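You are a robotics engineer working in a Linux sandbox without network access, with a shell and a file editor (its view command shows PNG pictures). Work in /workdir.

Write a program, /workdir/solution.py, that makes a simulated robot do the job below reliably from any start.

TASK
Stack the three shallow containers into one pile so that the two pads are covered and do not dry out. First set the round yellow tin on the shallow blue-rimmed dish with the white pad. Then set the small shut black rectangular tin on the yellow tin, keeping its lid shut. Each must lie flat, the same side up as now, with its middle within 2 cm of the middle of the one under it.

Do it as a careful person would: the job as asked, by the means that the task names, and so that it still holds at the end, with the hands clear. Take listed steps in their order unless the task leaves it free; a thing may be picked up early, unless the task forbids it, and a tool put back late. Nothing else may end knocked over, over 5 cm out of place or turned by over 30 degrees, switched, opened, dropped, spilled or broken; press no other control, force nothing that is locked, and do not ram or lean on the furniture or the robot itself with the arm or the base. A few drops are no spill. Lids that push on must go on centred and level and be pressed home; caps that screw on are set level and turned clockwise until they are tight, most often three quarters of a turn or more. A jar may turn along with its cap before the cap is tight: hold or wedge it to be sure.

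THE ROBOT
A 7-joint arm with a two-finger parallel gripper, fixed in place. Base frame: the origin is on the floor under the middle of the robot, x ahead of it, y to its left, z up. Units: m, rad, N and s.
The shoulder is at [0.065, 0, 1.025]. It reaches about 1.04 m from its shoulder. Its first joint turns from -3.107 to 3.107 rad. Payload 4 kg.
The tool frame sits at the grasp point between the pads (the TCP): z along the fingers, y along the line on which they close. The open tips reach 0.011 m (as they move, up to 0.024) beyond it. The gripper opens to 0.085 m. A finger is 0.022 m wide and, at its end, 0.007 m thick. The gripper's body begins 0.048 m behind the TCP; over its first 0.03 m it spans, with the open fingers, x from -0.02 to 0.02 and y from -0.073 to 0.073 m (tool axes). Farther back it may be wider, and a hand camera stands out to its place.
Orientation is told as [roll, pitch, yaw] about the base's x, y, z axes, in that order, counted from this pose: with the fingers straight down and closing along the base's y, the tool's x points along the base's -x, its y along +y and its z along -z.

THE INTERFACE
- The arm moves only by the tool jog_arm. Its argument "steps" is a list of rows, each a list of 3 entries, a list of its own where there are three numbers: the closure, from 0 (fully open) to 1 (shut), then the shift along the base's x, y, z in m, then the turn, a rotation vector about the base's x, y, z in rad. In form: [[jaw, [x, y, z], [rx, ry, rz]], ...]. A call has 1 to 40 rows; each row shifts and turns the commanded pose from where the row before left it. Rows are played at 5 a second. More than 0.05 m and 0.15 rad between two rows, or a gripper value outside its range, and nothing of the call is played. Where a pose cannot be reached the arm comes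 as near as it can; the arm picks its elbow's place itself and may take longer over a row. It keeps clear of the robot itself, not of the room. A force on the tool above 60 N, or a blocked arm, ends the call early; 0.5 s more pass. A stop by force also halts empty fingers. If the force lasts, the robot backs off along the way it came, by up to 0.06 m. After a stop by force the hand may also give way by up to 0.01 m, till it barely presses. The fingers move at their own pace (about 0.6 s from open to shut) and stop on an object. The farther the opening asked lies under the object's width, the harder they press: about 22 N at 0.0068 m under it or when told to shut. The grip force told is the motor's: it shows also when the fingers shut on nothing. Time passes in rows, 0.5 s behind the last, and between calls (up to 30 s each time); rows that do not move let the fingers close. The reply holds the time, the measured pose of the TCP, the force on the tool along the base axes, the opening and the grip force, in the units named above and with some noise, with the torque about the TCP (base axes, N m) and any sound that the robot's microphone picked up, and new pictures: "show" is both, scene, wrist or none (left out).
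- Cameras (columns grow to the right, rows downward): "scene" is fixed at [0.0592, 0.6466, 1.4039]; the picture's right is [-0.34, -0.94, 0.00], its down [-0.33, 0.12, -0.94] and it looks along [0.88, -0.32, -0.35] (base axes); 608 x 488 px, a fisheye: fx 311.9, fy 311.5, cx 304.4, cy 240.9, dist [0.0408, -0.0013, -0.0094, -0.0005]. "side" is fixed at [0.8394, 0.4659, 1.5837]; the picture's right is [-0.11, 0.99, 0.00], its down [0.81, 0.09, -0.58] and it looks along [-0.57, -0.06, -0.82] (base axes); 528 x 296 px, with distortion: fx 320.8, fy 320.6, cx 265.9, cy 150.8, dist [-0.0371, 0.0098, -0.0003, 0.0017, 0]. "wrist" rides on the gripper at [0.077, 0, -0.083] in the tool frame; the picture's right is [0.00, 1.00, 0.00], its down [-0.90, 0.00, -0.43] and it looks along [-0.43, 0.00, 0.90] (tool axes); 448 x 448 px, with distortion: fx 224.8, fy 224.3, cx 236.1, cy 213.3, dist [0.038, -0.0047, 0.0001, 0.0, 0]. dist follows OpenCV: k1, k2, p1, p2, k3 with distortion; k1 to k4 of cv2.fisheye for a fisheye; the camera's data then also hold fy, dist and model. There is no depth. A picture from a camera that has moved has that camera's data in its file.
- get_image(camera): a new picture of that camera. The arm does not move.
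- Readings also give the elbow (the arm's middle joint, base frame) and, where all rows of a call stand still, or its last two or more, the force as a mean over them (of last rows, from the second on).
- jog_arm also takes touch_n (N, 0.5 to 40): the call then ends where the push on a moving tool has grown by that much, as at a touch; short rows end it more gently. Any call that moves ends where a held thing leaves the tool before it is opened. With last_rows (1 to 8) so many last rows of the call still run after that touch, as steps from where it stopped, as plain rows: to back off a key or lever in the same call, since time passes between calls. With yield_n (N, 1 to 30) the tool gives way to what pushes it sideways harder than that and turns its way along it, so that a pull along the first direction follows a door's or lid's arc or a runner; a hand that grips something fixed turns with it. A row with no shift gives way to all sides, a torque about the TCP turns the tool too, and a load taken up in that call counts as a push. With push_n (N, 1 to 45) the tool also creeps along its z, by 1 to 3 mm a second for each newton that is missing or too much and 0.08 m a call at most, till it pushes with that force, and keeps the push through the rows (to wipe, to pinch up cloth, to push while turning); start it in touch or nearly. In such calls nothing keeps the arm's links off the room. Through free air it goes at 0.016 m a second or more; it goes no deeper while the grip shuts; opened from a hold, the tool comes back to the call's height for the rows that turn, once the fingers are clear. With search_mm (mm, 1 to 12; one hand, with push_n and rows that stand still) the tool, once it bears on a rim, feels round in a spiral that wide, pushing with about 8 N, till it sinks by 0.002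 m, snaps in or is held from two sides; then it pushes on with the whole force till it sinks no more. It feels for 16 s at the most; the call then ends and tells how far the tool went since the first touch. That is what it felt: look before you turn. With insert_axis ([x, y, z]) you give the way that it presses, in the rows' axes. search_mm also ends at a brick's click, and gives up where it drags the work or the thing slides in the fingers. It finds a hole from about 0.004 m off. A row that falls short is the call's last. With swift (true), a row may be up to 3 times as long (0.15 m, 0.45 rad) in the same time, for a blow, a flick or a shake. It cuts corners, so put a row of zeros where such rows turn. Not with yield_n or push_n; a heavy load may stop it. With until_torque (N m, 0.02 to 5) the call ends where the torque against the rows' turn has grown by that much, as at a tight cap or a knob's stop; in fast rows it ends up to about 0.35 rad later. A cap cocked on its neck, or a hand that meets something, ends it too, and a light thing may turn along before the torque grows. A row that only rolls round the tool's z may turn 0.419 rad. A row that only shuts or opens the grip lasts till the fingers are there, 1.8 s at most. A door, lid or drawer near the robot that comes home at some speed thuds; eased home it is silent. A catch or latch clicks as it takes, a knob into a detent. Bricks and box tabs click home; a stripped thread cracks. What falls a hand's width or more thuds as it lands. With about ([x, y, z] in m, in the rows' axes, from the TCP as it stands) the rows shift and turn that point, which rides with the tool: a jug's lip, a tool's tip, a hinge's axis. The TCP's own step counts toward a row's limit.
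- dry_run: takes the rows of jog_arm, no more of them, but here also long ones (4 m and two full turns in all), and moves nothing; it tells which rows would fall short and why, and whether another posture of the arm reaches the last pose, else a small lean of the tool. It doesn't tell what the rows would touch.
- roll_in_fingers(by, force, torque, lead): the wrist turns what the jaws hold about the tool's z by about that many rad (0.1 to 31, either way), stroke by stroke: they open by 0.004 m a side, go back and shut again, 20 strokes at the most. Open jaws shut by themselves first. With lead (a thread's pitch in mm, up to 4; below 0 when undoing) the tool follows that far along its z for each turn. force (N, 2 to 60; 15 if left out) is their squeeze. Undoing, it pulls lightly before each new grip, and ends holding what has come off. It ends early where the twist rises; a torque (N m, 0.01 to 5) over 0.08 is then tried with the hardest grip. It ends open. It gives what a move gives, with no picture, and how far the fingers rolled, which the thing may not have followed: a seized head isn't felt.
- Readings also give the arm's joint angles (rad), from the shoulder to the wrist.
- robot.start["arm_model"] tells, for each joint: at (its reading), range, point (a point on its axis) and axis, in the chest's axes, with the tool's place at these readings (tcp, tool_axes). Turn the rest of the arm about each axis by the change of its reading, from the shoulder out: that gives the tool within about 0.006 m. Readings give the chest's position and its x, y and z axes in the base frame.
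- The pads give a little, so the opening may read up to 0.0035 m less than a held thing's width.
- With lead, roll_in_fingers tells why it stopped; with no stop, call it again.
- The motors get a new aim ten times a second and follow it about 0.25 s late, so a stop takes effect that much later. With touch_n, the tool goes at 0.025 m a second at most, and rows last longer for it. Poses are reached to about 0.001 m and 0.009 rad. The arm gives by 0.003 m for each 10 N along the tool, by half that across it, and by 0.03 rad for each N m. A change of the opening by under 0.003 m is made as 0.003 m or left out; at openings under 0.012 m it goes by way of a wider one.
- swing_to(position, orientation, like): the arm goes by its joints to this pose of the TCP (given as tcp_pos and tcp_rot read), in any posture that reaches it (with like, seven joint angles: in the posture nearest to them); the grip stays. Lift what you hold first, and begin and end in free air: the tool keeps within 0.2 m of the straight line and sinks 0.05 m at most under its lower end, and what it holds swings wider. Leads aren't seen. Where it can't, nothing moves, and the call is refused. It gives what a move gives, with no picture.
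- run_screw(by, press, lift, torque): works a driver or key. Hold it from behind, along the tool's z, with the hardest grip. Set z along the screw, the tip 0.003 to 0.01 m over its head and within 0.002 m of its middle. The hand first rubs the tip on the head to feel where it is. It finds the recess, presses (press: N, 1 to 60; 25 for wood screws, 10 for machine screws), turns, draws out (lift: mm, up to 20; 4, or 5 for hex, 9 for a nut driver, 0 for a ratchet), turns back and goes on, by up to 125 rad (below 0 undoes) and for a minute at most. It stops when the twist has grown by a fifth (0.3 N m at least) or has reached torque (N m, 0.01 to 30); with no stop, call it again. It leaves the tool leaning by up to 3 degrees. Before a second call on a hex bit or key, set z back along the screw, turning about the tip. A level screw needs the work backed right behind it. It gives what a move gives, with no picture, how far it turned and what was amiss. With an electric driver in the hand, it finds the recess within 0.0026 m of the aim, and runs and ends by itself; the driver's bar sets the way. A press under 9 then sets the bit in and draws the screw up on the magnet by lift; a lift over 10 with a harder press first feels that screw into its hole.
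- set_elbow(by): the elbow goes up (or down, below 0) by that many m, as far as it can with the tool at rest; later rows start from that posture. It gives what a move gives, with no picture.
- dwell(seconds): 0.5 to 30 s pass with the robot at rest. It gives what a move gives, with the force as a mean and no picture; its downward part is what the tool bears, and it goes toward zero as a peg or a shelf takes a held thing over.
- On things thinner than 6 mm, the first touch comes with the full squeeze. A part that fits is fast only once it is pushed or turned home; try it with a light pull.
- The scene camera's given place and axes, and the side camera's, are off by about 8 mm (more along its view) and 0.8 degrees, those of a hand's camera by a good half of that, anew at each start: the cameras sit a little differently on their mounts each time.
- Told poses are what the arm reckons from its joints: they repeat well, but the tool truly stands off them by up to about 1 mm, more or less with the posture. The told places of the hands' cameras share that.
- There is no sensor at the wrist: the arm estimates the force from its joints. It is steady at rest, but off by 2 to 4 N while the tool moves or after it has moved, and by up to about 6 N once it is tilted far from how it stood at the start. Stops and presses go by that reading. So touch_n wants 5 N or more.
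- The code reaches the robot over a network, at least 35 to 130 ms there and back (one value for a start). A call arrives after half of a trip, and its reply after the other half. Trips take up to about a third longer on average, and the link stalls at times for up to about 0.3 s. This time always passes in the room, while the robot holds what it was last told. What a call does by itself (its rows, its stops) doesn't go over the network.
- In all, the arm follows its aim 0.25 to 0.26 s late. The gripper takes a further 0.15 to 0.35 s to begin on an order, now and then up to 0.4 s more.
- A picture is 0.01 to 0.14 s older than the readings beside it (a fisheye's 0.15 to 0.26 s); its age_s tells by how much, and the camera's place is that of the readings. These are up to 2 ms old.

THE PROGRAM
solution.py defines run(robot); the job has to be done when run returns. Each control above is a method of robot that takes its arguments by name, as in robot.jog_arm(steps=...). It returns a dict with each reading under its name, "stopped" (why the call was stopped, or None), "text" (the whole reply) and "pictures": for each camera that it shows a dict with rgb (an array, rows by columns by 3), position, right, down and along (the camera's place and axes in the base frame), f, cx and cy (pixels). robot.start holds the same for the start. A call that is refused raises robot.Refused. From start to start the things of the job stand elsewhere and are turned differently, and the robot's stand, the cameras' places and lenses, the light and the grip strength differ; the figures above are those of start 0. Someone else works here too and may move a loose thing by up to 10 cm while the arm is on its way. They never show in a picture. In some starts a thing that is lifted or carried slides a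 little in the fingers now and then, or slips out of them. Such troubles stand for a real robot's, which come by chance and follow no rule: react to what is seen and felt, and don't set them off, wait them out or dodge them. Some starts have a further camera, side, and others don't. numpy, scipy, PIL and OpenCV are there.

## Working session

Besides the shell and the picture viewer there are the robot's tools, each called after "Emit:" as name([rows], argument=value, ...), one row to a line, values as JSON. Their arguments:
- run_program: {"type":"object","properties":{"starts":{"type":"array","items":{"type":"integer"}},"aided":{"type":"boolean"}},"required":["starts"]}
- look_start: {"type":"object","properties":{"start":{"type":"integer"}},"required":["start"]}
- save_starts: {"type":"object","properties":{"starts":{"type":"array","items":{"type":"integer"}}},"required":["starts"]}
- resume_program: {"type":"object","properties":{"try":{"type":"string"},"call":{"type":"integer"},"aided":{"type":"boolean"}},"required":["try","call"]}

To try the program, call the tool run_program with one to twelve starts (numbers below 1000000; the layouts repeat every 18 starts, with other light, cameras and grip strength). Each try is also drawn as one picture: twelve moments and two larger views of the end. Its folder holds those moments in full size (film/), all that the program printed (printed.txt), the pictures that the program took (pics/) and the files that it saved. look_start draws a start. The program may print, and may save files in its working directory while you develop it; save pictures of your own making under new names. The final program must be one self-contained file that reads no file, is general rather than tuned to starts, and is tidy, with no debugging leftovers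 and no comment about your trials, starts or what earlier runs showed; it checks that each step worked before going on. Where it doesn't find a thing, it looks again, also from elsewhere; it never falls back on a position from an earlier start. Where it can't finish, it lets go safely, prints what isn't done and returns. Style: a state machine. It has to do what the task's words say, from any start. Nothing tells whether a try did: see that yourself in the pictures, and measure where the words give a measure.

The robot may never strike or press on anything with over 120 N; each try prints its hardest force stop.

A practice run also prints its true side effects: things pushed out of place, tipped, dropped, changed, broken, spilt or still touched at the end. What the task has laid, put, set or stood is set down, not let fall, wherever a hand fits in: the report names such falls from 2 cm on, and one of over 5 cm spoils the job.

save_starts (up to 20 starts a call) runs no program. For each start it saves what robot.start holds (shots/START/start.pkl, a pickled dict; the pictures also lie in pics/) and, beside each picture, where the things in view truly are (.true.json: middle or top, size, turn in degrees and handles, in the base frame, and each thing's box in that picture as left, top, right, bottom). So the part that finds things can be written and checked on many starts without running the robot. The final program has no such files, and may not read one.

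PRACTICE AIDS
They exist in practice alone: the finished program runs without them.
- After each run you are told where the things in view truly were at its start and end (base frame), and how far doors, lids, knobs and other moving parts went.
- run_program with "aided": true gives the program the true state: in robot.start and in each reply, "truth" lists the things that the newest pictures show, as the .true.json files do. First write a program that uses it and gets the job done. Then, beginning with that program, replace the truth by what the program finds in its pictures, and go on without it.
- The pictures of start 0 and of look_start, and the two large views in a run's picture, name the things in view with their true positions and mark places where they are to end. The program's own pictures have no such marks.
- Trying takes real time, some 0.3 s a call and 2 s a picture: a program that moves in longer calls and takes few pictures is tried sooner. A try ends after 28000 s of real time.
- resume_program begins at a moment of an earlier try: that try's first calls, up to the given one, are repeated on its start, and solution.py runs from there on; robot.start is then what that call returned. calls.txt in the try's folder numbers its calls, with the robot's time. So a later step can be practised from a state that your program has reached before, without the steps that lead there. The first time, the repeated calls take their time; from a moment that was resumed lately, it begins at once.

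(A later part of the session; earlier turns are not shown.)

View /workdir/pics/m_scene0.png

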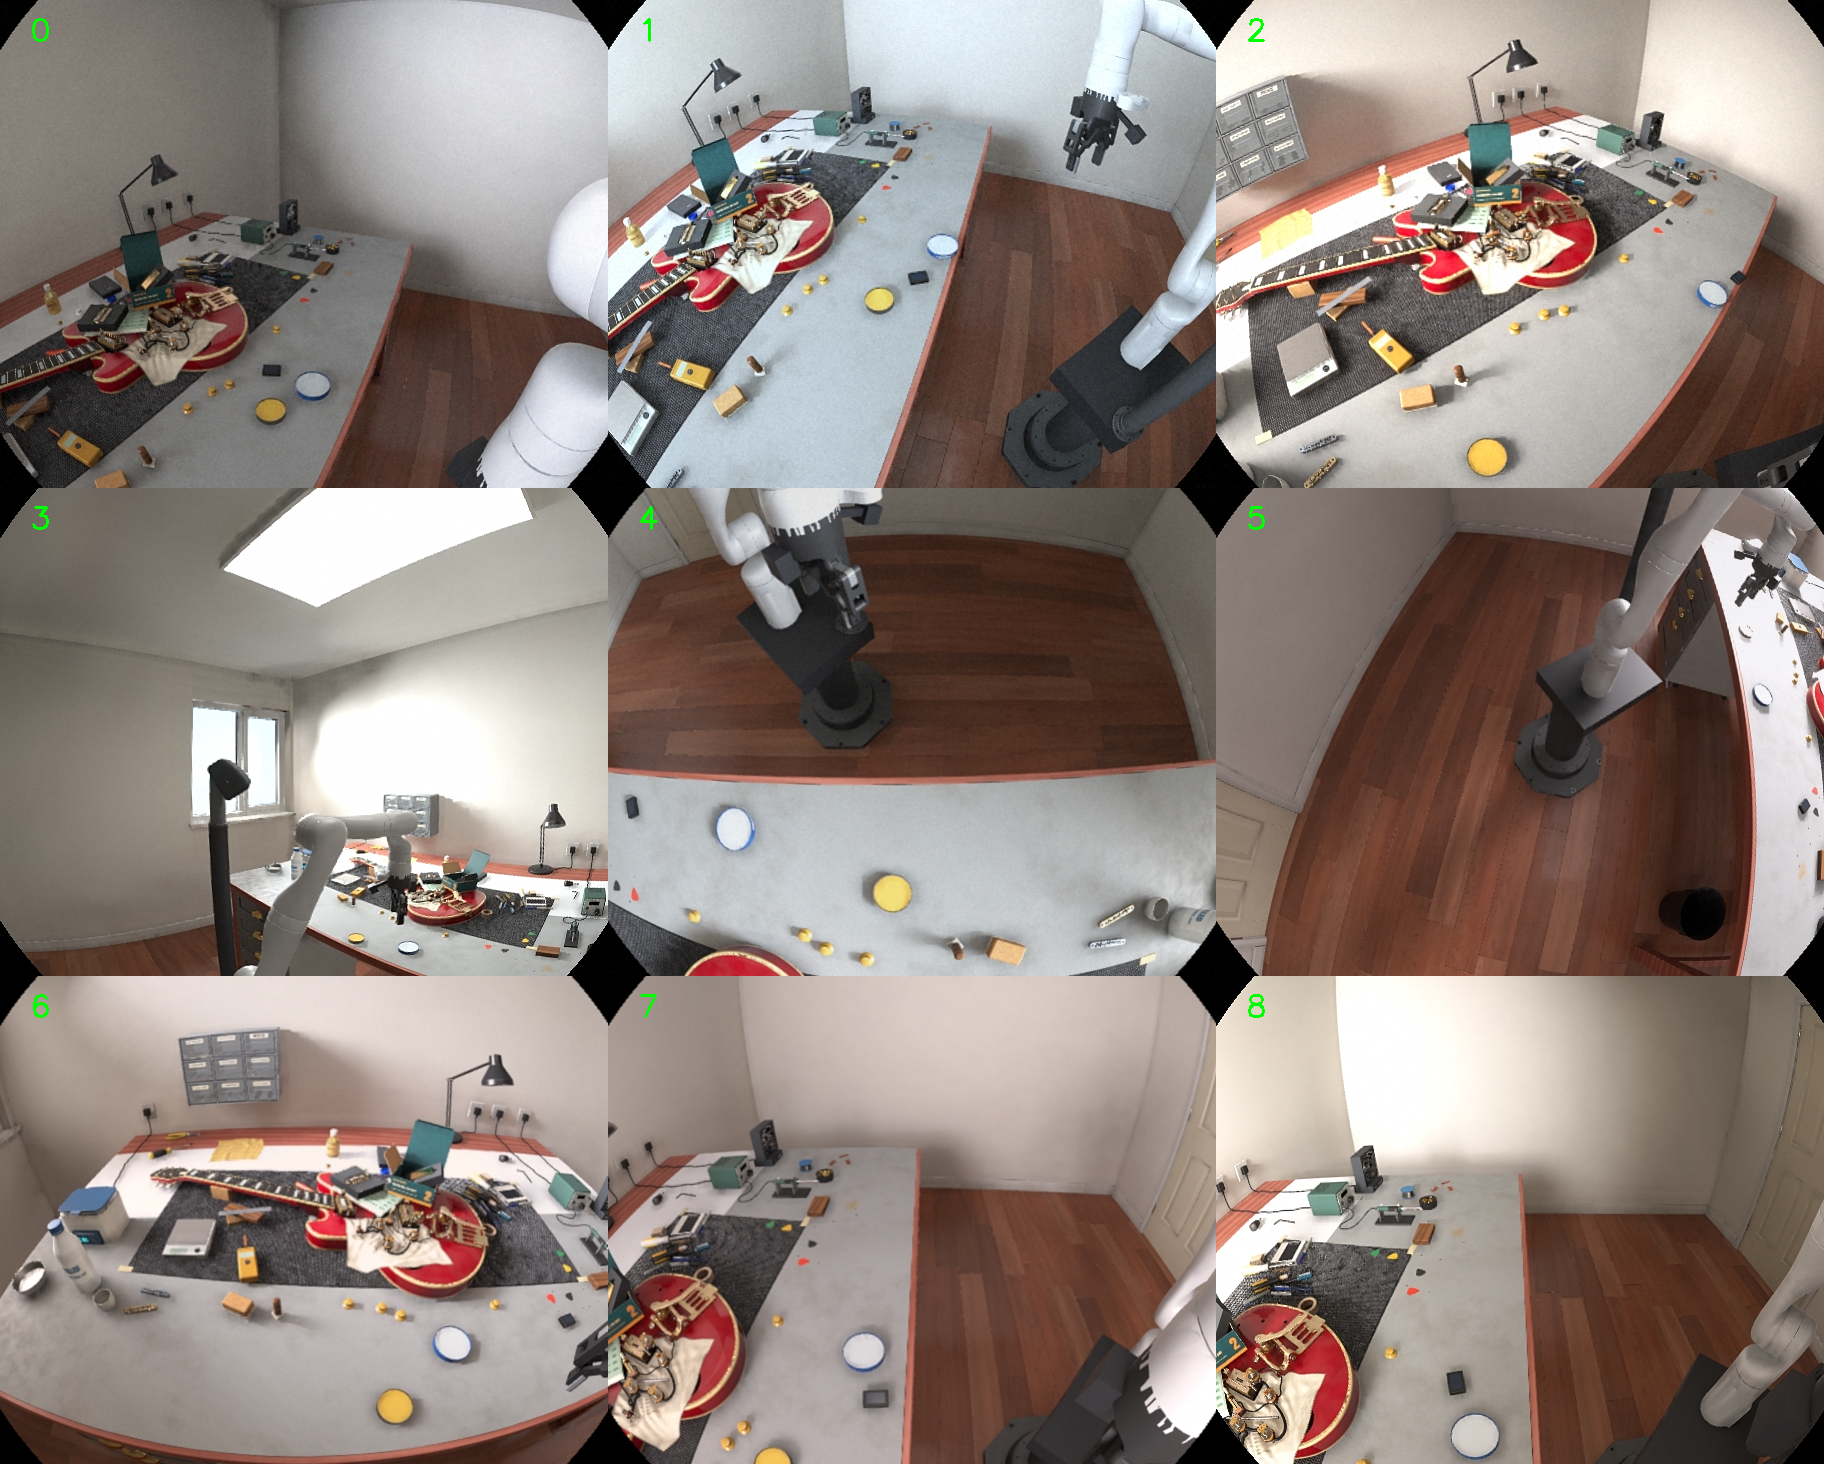

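View /workdir/pics/m_scene1.png

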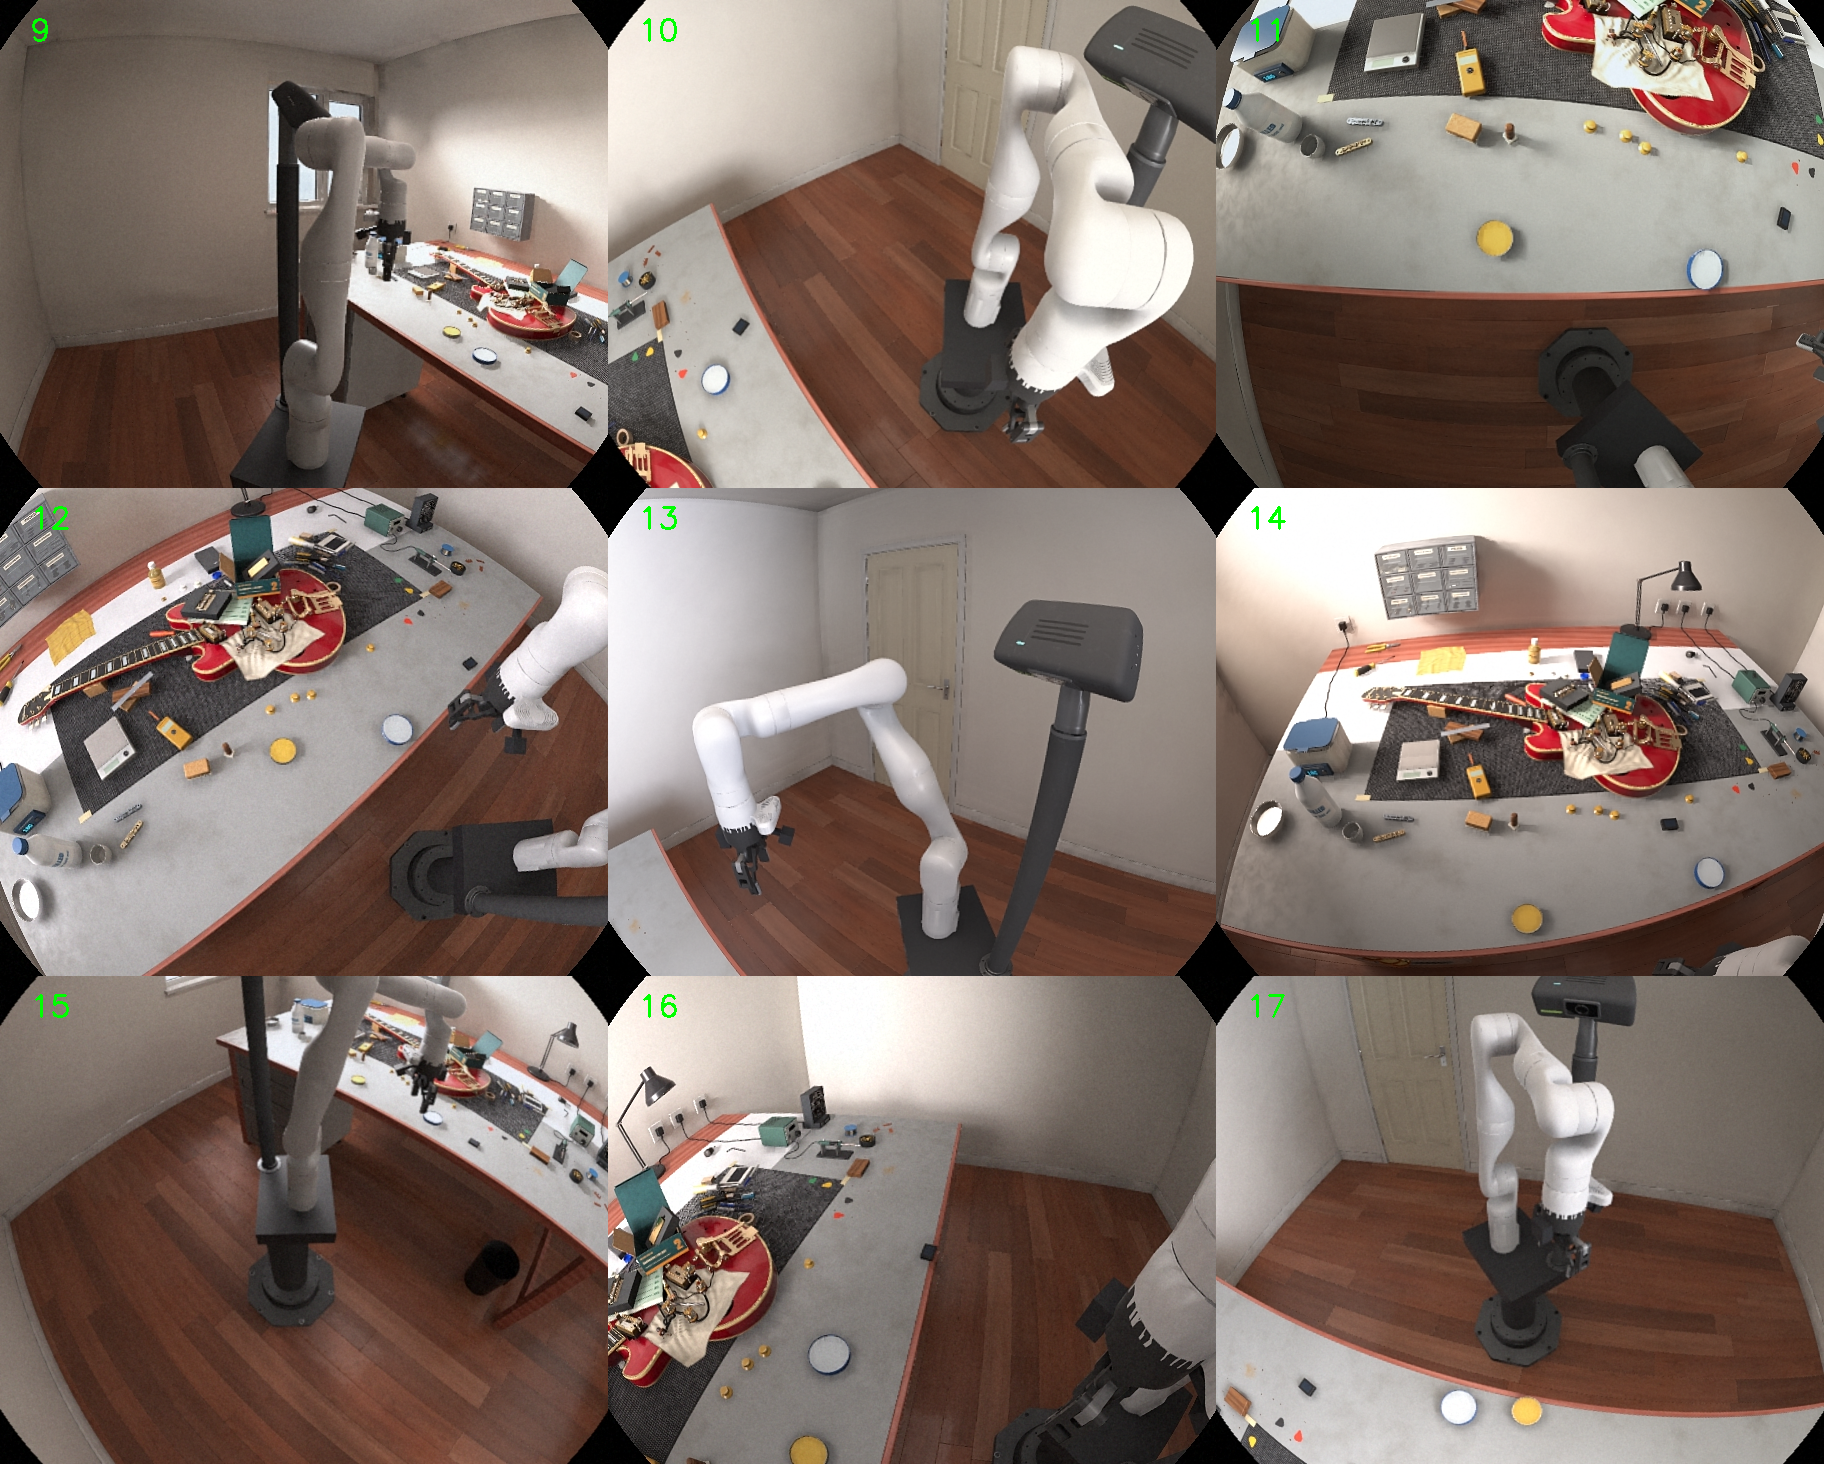

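View /workdir/pics/m_side.png

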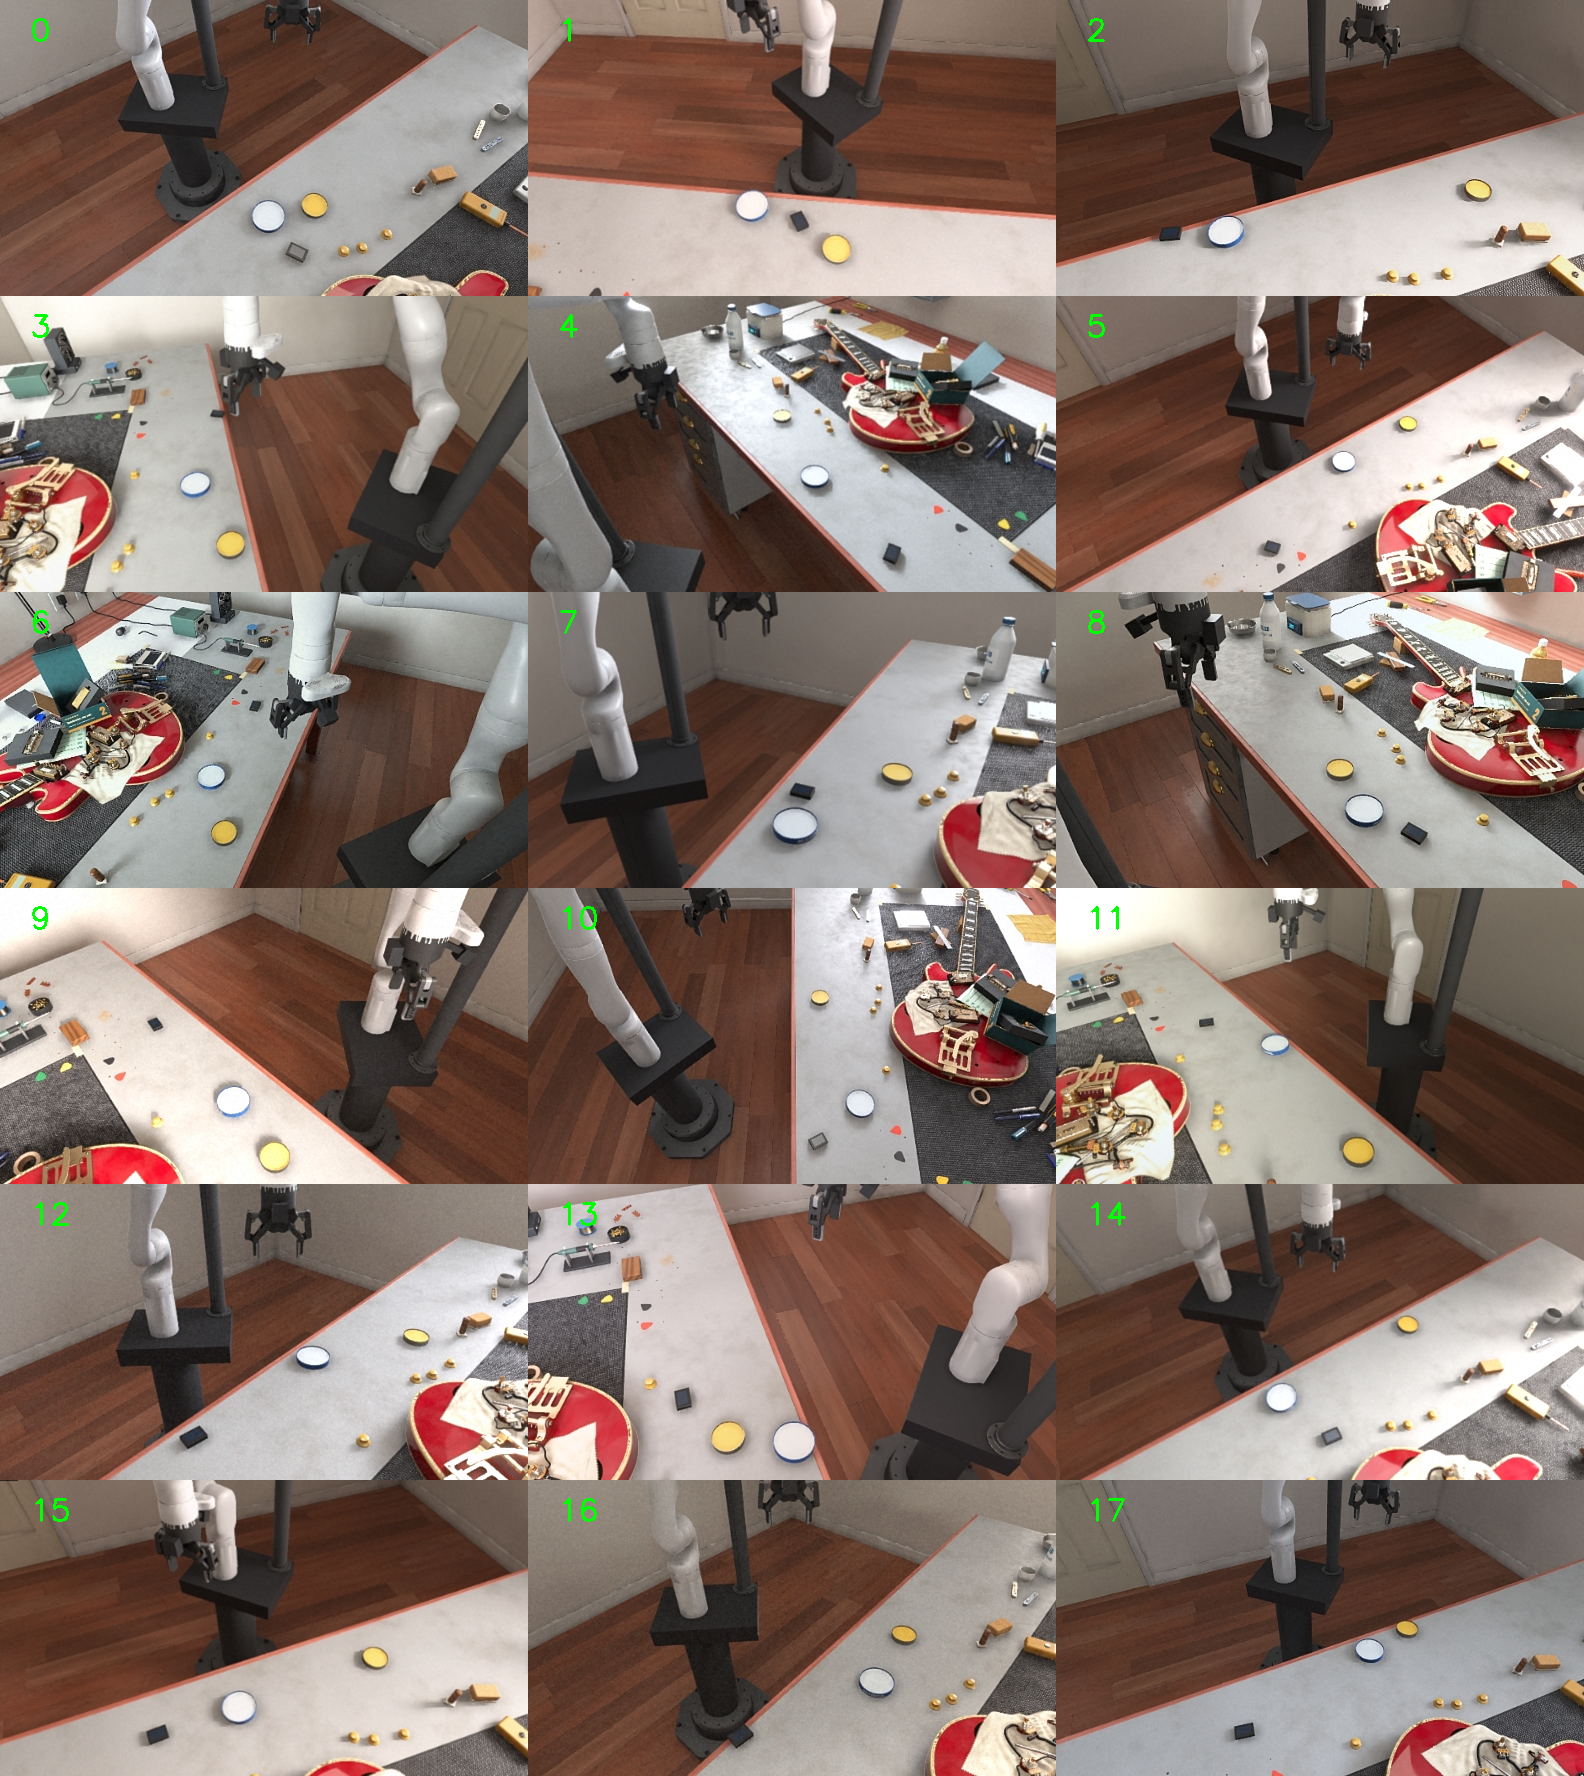

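View /workdir/pics/m_wrist.png

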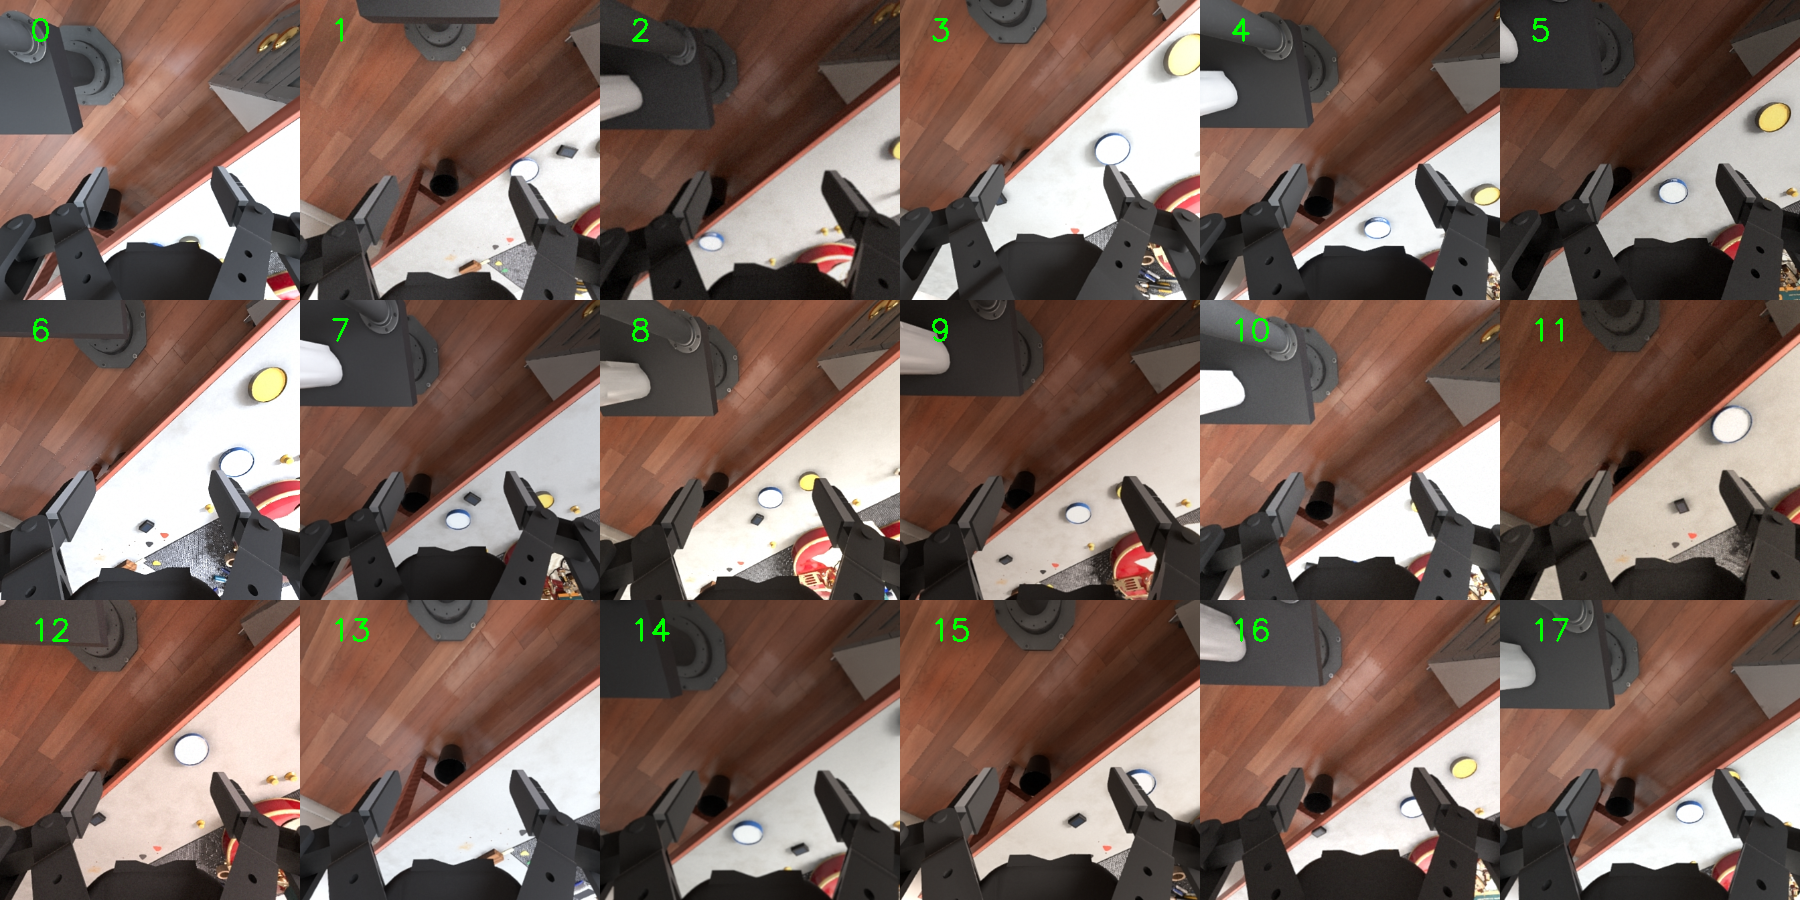

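```bash
mkdir -p /workdir/dev; cd /workdir; cat > dev/common.py <<'EOF'
import numpy as np, cv2, pickle, math
from scipy.spatial.transform import Rotation as Rot
R0=np.diag([-1.,1,-1])
def tool_R(rpy): return Rot.from_euler('xyz',rpy).as_matrix()@R0
class Arm:
    def __init__(s,robot):
        s.r=robot; s.last=robot.start; s.jaw=0.0
        s.p=np.array(robot.start['tcp_pos'],float); s.rpy=np.array(robot.start['tcp_rot'],float)
        s.log=[]
    def go(s,p,rpy=None,jaw=None,step=0.045,tail=0,**kw):
        p=np.array(p,float); rpy=s.rpy if rpy is None else np.array(rpy,float)
        if jaw is not None: s.jaw=jaw
        n=max(1,int(math.ceil(max(np.linalg.norm(p-s.p)/step,np.linalg.norm(rpy-s.rpy)/0.13))))
        rows=[];prev=Rot.from_euler('xyz',s.rpy)
        for i in range(1,n+1):
            cur=Rot.from_euler('xyz',s.rpy+(rpy-s.rpy)*i/n)
            rows.append([s.jaw,((p-s.p)/n).tolist(),(cur*prev.inv()).as_rotvec().tolist()]); prev=cur
        rows+=[[s.jaw,[0,0,0],[0,0,0]]]*tail
        while len(rows)>40:
            s.r.jog_arm(steps=rows[:40]); rows=rows[40:]
        s.last=s.r.jog_arm(steps=rows,**kw)
        s.p=p; s.rpy=rpy
        if s.last['stopped']:
            s.p=np.array(s.last['tcp_pos'],float)
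        s.log.append(s.last)
        return s.last
    def save(s,name='log.pkl'):
        pickle.dump([s.r.start]+s.log,open(name,'wb'))
def truth(rep):
    t=rep['truth']
    if isinstance(t,dict): t=t.get('things',t)
    return {x['name']:x for x in t}
EOF
cat > dev/probe1.py <<'EOF'
def run(robot):
    a=Arm(robot)
    print(robot.start['truth'])
    T=truth(robot.start)
    Y=np.array(T['oil pad tin']['centre']);D=np.array(T['alcohol pad dish']['centre']);B=np.array(T['pick tin']['centre'])
    r=a.go([0.45,0.45,1.15],[0,0,0],show='wrist'); print(r['text']); print(r.keys())
    for P in (Y,D,B):
        r=a.go([P[0]+0.05,P[1],0.93],[0,0,0],show='wrist'); print(r['text'])
        r=a.go([P[0]+0.03,P[1],0.895],[0,0,0],show='wrist')
        r=a.go([P[0]-0.03,P[1],0.90],[0,-0.5,0],show='wrist')
        r=a.go([P[0],P[1],0.93],[0,0,0])
    r=a.go([B[0],B[1],0.93],[0,0,-1.5],show='wrist')
    r=a.go([B[0],B[1]+0.0,0.895],[0,0,-1.5],show='wrist')
    r=a.go([B[0],B[1],0.93],[0,0,-3],show='wrist')
    r=a.go([B[0],B[1],0.895],[0,0,-3],show='wrist')
    r=a.go([B[0],B[1],0.93],[0,0,0])
    # touch tests with shut fingers
    def touch(name,xy,jaw=1.0):
        a.go([xy[0],xy[1],0.90],jaw=jaw,tail=3)
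        r=a.go([xy[0],xy[1],0.855],step=0.002,touch_n=5)
        print(name,r['text'])
        r=robot.dwell(seconds=0.5); print('   dwell',r['tcp_pos'],r['wrist_force'],r['grip_width'])
        a.go([xy[0],xy[1],0.90])
    F=[0.56,0.36]
    touch('table shut',F)
    touch('dish pad',D)
    touch('yellow pad',Y)
    touch('black',B)
    touch('table open',F,0.0)
    touch('table 0.25',F,0.25)
    touch('table 0.5',F,0.5)
    touch('table 0.65',F,0.65)
    a.save()
EOF
cat dev/common.py dev/probe1.py > solution.py
```

```text
(no output)
```

Emit:
run_program(starts=[0], aided=true)

```text
start 0: the program ran to its end; ended at 95 s after 50 calls; force stops 0; side effects: none; picture: runs/002_start0/film.png
truly, at the start (base frame, m): oil pad tin middle [0.478, 0.546, 0.856], turned 153.0 degrees; alcohol pad dish middle [0.517, 0.436, 0.856], turned 152.0 degrees; pick tin middle [0.598, 0.509, 0.854], turned 69.0 degrees
truly, at the end (base frame, m): oil pad tin middle [0.478, 0.546, 0.856], turned 153.0 degrees; alcohol pad dish middle [0.518, 0.436, 0.856], turned 152.0 degrees; pick tin middle [0.599, 0.509, 0.854], turned 72.0 degrees; pick tin lid middle [0.599, 0.508, 0.86], turned to -0.0 degrees (shut 0.0, open 120.0); gold control knob middle [0.754, 0.451, 0.857], turned -45.0 degrees; gold control knob middle [0.584, 0.615, 0.857], turned -45.0 degrees; gold control knob middle [0.572, 0.658, 0.857], turned -45.0 degrees; gold control knob middle [0.534, 0.718, 0.857], turned -45.0 degrees; tone link middle [0.706, 0.703, 0.905]; bridge tone pot middle [0.766, 0.703, 0.913], turned -83.0 degrees; neck tone pot middle [0.696, 0.735, 0.914], turned -73.0 degrees; polishing cloth middle [0.728, 0.749, 0.9], its own corners [[0.62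, 0.793, 0.852], [0.754, 0.584, 0.901], [0.851, 0.749, 0.901], [0.709, 0.881, 0.901]], 95% lying open; vibrato arm middle [0.872, 0.631, 0.942], turned to 0.0 degrees (shut 0.0, open 130.0); bridge volume pot middle [0.804, 0.718, 0.941], turned -41.0 degrees; vibrato rocker middle [0.875, 0.661, 0.925], turned to -0.0 degrees (shut -2.0, open 12.0); hex rod middle [0.746, 0.762, 0.904], turned -116.0 degrees
truly, parts that move: pick tin lid turns from 0 (shut) to 120 (open) degrees: -0 at the start, -0 to -0 on the way, -0 at the end; neck tone pot shaft turns from 0 (shut) to 300 (open) degrees: 95 at the start, 95 to 95 on the way, 95 at the end; bridge tone pot shaft turns from 0 (shut) to 300 (open) degrees: 205 at the start, 205 to 205 on the way, 205 at the end; vibrato arm turns from 0 (shut) to 130 (open) degrees: 0 at the start, 0 to 0 on the way, 0 at the end; vibrato rocker turns from -2 (shut) to 12 (open) degrees: -0 at the start, -0 to -0 on the way, -0 at the end
0.002]
wrist_force: [0.2, -1.0, 1.1]
moment: [0.13, -0.01, 0.23]
grip_width: 0.0848
grasp_force: 0.2
joint angles: [0.634, 0.81, -0.044, 1.203, 0.028, 1.101, 2.468]
elbow: [0.3089, 0.176, 1.3148]
joints allow a turn about the tool's z of: [6.109, -1.047]
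chest position: [-0.0, 0.0001, 1.025]
chest axes: [[1.0, 0.0, 0.0], [0.0, 1.0, 0.0], [0.0, 0.0, 1.0]]
stopped in row 8: the force on the tool changed by as much as was asked; the commanded pose now lies on the row's line, as far along as the tool got
   dwell [0.5312, 0.3668, 0.8717] [0.2, -1.0, 1.0] 0.0848
table 0.25 time_s: 78.5
tcp_pos: [0.5596, 0.36, 0.8688]
tcp_rot: [0.019, -0.017, 0.002]
wrist_force: [-0.6, 0.0, 1.6]
moment: [-0.09, -0.11, 0.17]
grip_width: 0.0641
grasp_force: 0.3
joint angles: [0.593, 0.86, -0.056, 1.11, 0.04, 1.148, 2.498]
elbow: [0.3269, 0.1739, 1.3001]
joints allow a turn about the tool's z of: [6.109, -0.873]
chest position: [-0.0, 0.0001, 1.025]
chest axes: [[1.0, 0.0, 0.0], [0.0, 1.0, 0.0], [0.0, 0.0, 1.0]]
stopped in row 19: the force on the tool changed by as much as was asked; the commanded pose now lies on the row's line, as far along as the tool got
   dwell [0.5596, 0.36, 0.8689] [-0.8, -0.3, 1.2] 0.0641
table 0.5 time_s: 86.1
tcp_pos: [0.5595, 0.3595, 0.8729]
tcp_rot: [0.021, -0.017, 0.002]
wrist_force: [-1.0, 0.0, 2.3]
moment: [-0.24, 0.02, 0.14]
grip_width: 0.0428
grasp_force: 0.8
joint angles: [0.586, 0.855, -0.07, 1.107, 0.051, 1.155, 2.492]
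elbow: [0.327, 0.171, 1.3009]
joints allow a turn about the tool's z of: [6.109, -0.873]
chest position: [-0.0, 0.0001, 1.025]
chest axes: [[1.0, 0.0, 0.0], [0.0, 1.0, 0.0], [0.0, 0.0, 1.0]]
stopped in row 16: the force on the tool changed by as much as was asked; the commanded pose now lies on the row's line, as far along as the tool got
   dwell [0.5597, 0.3595, 0.873] [-0.7, 0.0, 1.8] 0.0428
table 0.65 time_s: 93.3
tcp_pos: [0.5604, 0.3604, 0.8744]
tcp_rot: [0.021, -0.019, 0.002]
wrist_force: [-0.8, -0.8, 2.2]
moment: [-0.05, -0.11, 0.18]
grip_width: 0.03
grasp_force: 0.5
joint angles: [0.581, 0.857, -0.08, 1.101, 0.059, 1.159, 2.487]
elbow: [0.328, 0.1701, 1.301]
joints allow a turn about the tool's z of: [6.109, -0.873]
chest position: [-0.0, 0.0001, 1.025]
chest axes: [[1.0, 0.0, 0.0], [0.0, 1.0, 0.0], [0.0, 0.0, 1.0]]
stopped in row 16: the force on the tool changed by as much as was asked; the commanded pose now lies on the row's line, as far along as the tool got
   dwell [0.5605, 0.3605, 0.8744] [-0.5, -0.6, 1.8] 0.03
```

```bash
cd /workdir; ls runs/002_start0 runs/002_start0/pics; grep -E "^(table|dish|yellow|black|   dwell|tcp_pos|tcp_rot|stopped|dict_keys)" runs/002_start0/printed.txt; head -c 1500 runs/002_start0/printed.txt; head -20 runs/002_start0/calls.txt | cut -c1-200
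```

```text
runs/002_start0:
calls.txt
film
film.png
log.pkl
pics
printed.txt
solution.py

runs/002_start0/pics:
000_scene.json
000_scene.png
000_side.json
000_side.png
000_wrist.json
000_wrist.png
001_wrist.json
001_wrist.png
002_wrist.json
002_wrist.png
004_wrist.json
004_wrist.png
005_wrist.json
005_wrist.png
007_wrist.json
007_wrist.png
009_wrist.json
009_wrist.png
010_wrist.json
010_wrist.png
012_wrist.json
012_wrist.png
014_wrist.json
014_wrist.png
015_wrist.json
015_wrist.png
017_wrist.json
017_wrist.png
019_wrist.json
019_wrist.png
020_wrist.json
020_wrist.png
021_wrist.json
021_wrist.png
tcp_pos: [0.4417, 0.449, 1.1475]
tcp_rot: [0.002, -0.002, 0.002]
dict_keys(['stopped', 'text', 'time_s', 'tcp_pos', 'tcp_rot', 'wrist_force', 'moment', 'grip_width', 'grasp_force', 'joint angles', 'elbow', 'out of reach, approached as far as the arm can', "joints allow a turn about the tool's z of", 'chest position', 'chest axes', 'truth', 'pictures'])
tcp_pos: [0.5119, 0.5364, 0.9435]
tcp_rot: [0.007, -0.005, 0.002]
tcp_pos: [0.5516, 0.4262, 0.9437]
tcp_rot: [0.012, -0.007, 0.002]
tcp_pos: [0.5823, 0.4717, 0.9431]
tcp_rot: [0.009, -0.012, -0.005]
table shut time_s: 42.5
tcp_pos: [0.4943, 0.3222, 0.8741]
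tcp_rot: [0.014, -0.012, 0.002]
stopped in row 22: the force on the tool changed by as much as was asked; the commanded pose now lies on the row's line, as far along as the tool got
   dwell [0.4944, 0.3223, 0.8741] [-1.0, -1.3, 2.1] 0.0
dish pad time_s: 49.0
tcp_pos: [0.5172, 0.4365, 0.8856]
tcp_rot: [0.012, -0.011, 0.0]
stopped in row 11: the force on the tool changed by as much as was asked; the commanded pose now lies on the row's line, as far along as the tool got
   dwell [0.5172, 0.4366, 0.8856] [-1.2, -0.6, 0.3] 0.0
yellow pad time_s: 55.2
tcp_pos: [0.4778, 0.5456, 0.8858]
tcp_rot: [0.012, -0.011, 0.0]
stopped in row 10: the force on the tool changed by as much as was asked; the commanded pose now lies on the row's line, as far along as the tool got
   dwell [0.4779, 0.5458, 0.8858] [-0.5, -0.3, 2.1] 0.0
black time_s: 63.2
tcp_pos: [0.5566, 0.5196, 0.8742]
tcp_rot: [0.014, -0.012, 0.002]
stopped in row 16: the force on the tool changed by as much as was asked; the commanded pose now lies on the row's line, as far along as the tool got
   dwell [0.5568, 0.5198, 0.8743] [-0.5, -0.7, 0.0] 0.0
table open time_s: 70.3
tcp_pos: [0.5312, 0.3667, 0.8717]
tcp_rot: [0.023, -0.017, 0.002]
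stopped in row 8: the force on the tool changed by as much as was asked; the commanded pose now lies on the row's line, as far along as the tool got
   dwell [0.5312, 0.3668, 0.8717] [0.2, -1.0, 1.0] 0.0848
table 0.25 time_s: 78.5
tcp_pos: [0.5596, 0.36, 0.8688]
tcp_rot: [0.019, -0.017, 0.002]
stopped in row 19: the force on the tool changed by as much as was asked; the commanded pose now lies on the row's line, as far along as the tool got
   dwell [0.5596, 0.36, 0.8689] [-0.8, -0.3, 1.2] 0.0641
table 0.5 time_s: 86.1
tcp_pos: [0.5595, 0.3595, 0.8729]
tcp_rot: [0.021, -0.017, 0.002]
stopped in row 16: the force on the tool changed by as much as was asked; the commanded pose now lies on the row's line, as far along as the tool got
   dwell [0.5597, 0.3595, 0.873] [-0.7, 0.0, 1.8] 0.0428
table 0.65 time_s: 93.3
tcp_pos: [0.5604, 0.3604, 0.8744]
tcp_rot: [0.021, -0.019, 0.002]
stopped in row 16: the force on the tool changed by as much as was asked; the commanded pose now lies on the row's line, as far along as the tool got
   dwell [0.5605, 0.3605, 0.8744] [-0.5, -0.6, 1.8] 0.03
[{'name': 'oil pad tin', 'centre': [0.478, 0.546, 0.856], 'size': [0.064, 0.062, 0.012], 'yaw': 153.0, 'tilt': 0, 'foot_top_z': [0.85, 0.861]}, {'name': 'alcohol pad dish', 'centre': [0.517, 0.436, 0.856], 'size': [0.08, 0.078, 0.012], 'yaw': 152.0, 'tilt': 0, 'foot_top_z': [0.85, 0.861]}, {'name': 'pick tin', 'centre': [0.598, 0.509, 0.854], 'size': [0.044, 0.03, 0.009], 'yaw': 69.0, 'tilt': 0, 'foot_top_z': [0.85, 0.859]}]
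time_s: 2.8
tcp_pos: [0.4417, 0.449, 1.1475]
tcp_rot: [0.002, -0.002, 0.002]
wrist_force: [-1.1, -0.7, -0.5]
moment: [0.03, -0.25, 0.27]
grip_width: 0.0851
grasp_force: 0.1
joint angles: [0.873, 0.833, 0.077, 0.243, -0.065, 2.063, 2.29]
elbow: [0.264, 0.235, 1.3081]
out of reach, approached as far as the arm can: row 9 (row 9: joint 6 at its end (1 is at the shoulder); short by 0.009 m and 0.0 rad)
joints allow a turn about the tool's z of: [5.411, -0.698]
chest position: [-0.0, 0.0001, 1.025]
chest axes: [[1.0, 0.0, 0.0], [0.0, 1.0, 0.0], [0.0, 0.0, 1.0]]
dict_keys(['stopped', 'text', 'time_s', 'tcp_pos', 'tcp_rot', 'wrist_force', 'moment', 'grip_width', 'grasp_force', 'joint angles', 'elbow', 'out of reach, approached as far as the arm can', "joints allow a turn about the tool's z of", 'chest position', 'chest axes', 'truth', 'pictures'])
time_s: 5.7
tcp_pos: [0.5119, 0.5364, 0.9435]
tcp_rot: [0.007, -0.005, 0.002]
wrist_force: [-1.1, -1.6, 1.2]
moment: [0.08, -0.15, 0.16]
grip_width: 0.0851
grasp_force: 0.1
joint angles: [0.869, 1.246, 0.002, 0.021, -01 2.8 s jog_arm
2 5.7 s jog_arm
3 7.1 s jog_arm
4 8.7 s jog_arm
5 10.1 s jog_arm
6 11.5 s jog_arm
7 12.5 s jog_arm
8 14.0 s jog_arm
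9 15.4 s jog_arm
10 17.6 s jog_arm
11 19.0 s jog_arm
12 20.7 s jog_arm
13 22.3 s jog_arm
14 25.3 s jog_arm
15 26.1 s jog_arm
16 29.1 s jog_arm
17 29.9 s jog_arm
18 35.5 s jog_arm
19 37.5 s jog_arm
20 42.5 s jog_arm
```

View /workdir/runs/002_start0/film.png

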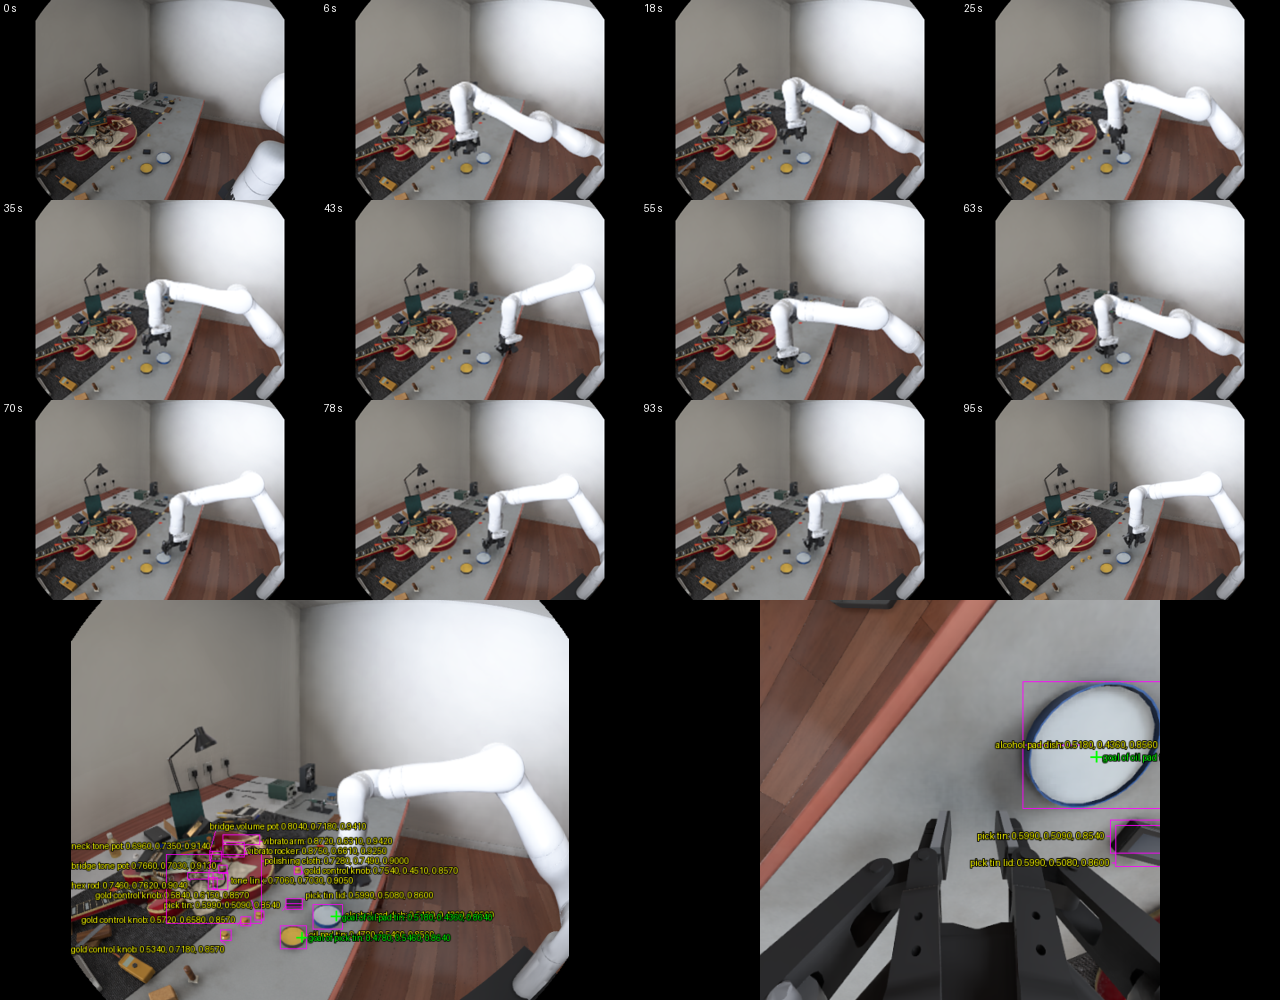

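```bash
cd /workdir; python3 -c "
import cv2,glob,numpy as np
fs=sorted(glob.glob('runs/002_start0/pics/*wrist.png'))[1:13]
ims=[cv2.imread(f) for f in fs]
for f,i in zip(fs,ims): cv2.putText(i,f[-13:-10],(5,20),0,0.7,(0,255,0),2)
cv2.imwrite('pics/m.png',np.vstack([np.hstack(ims[r*4:r*4+4]) for r in range(3)]))
"
```

```text
(no output)
```

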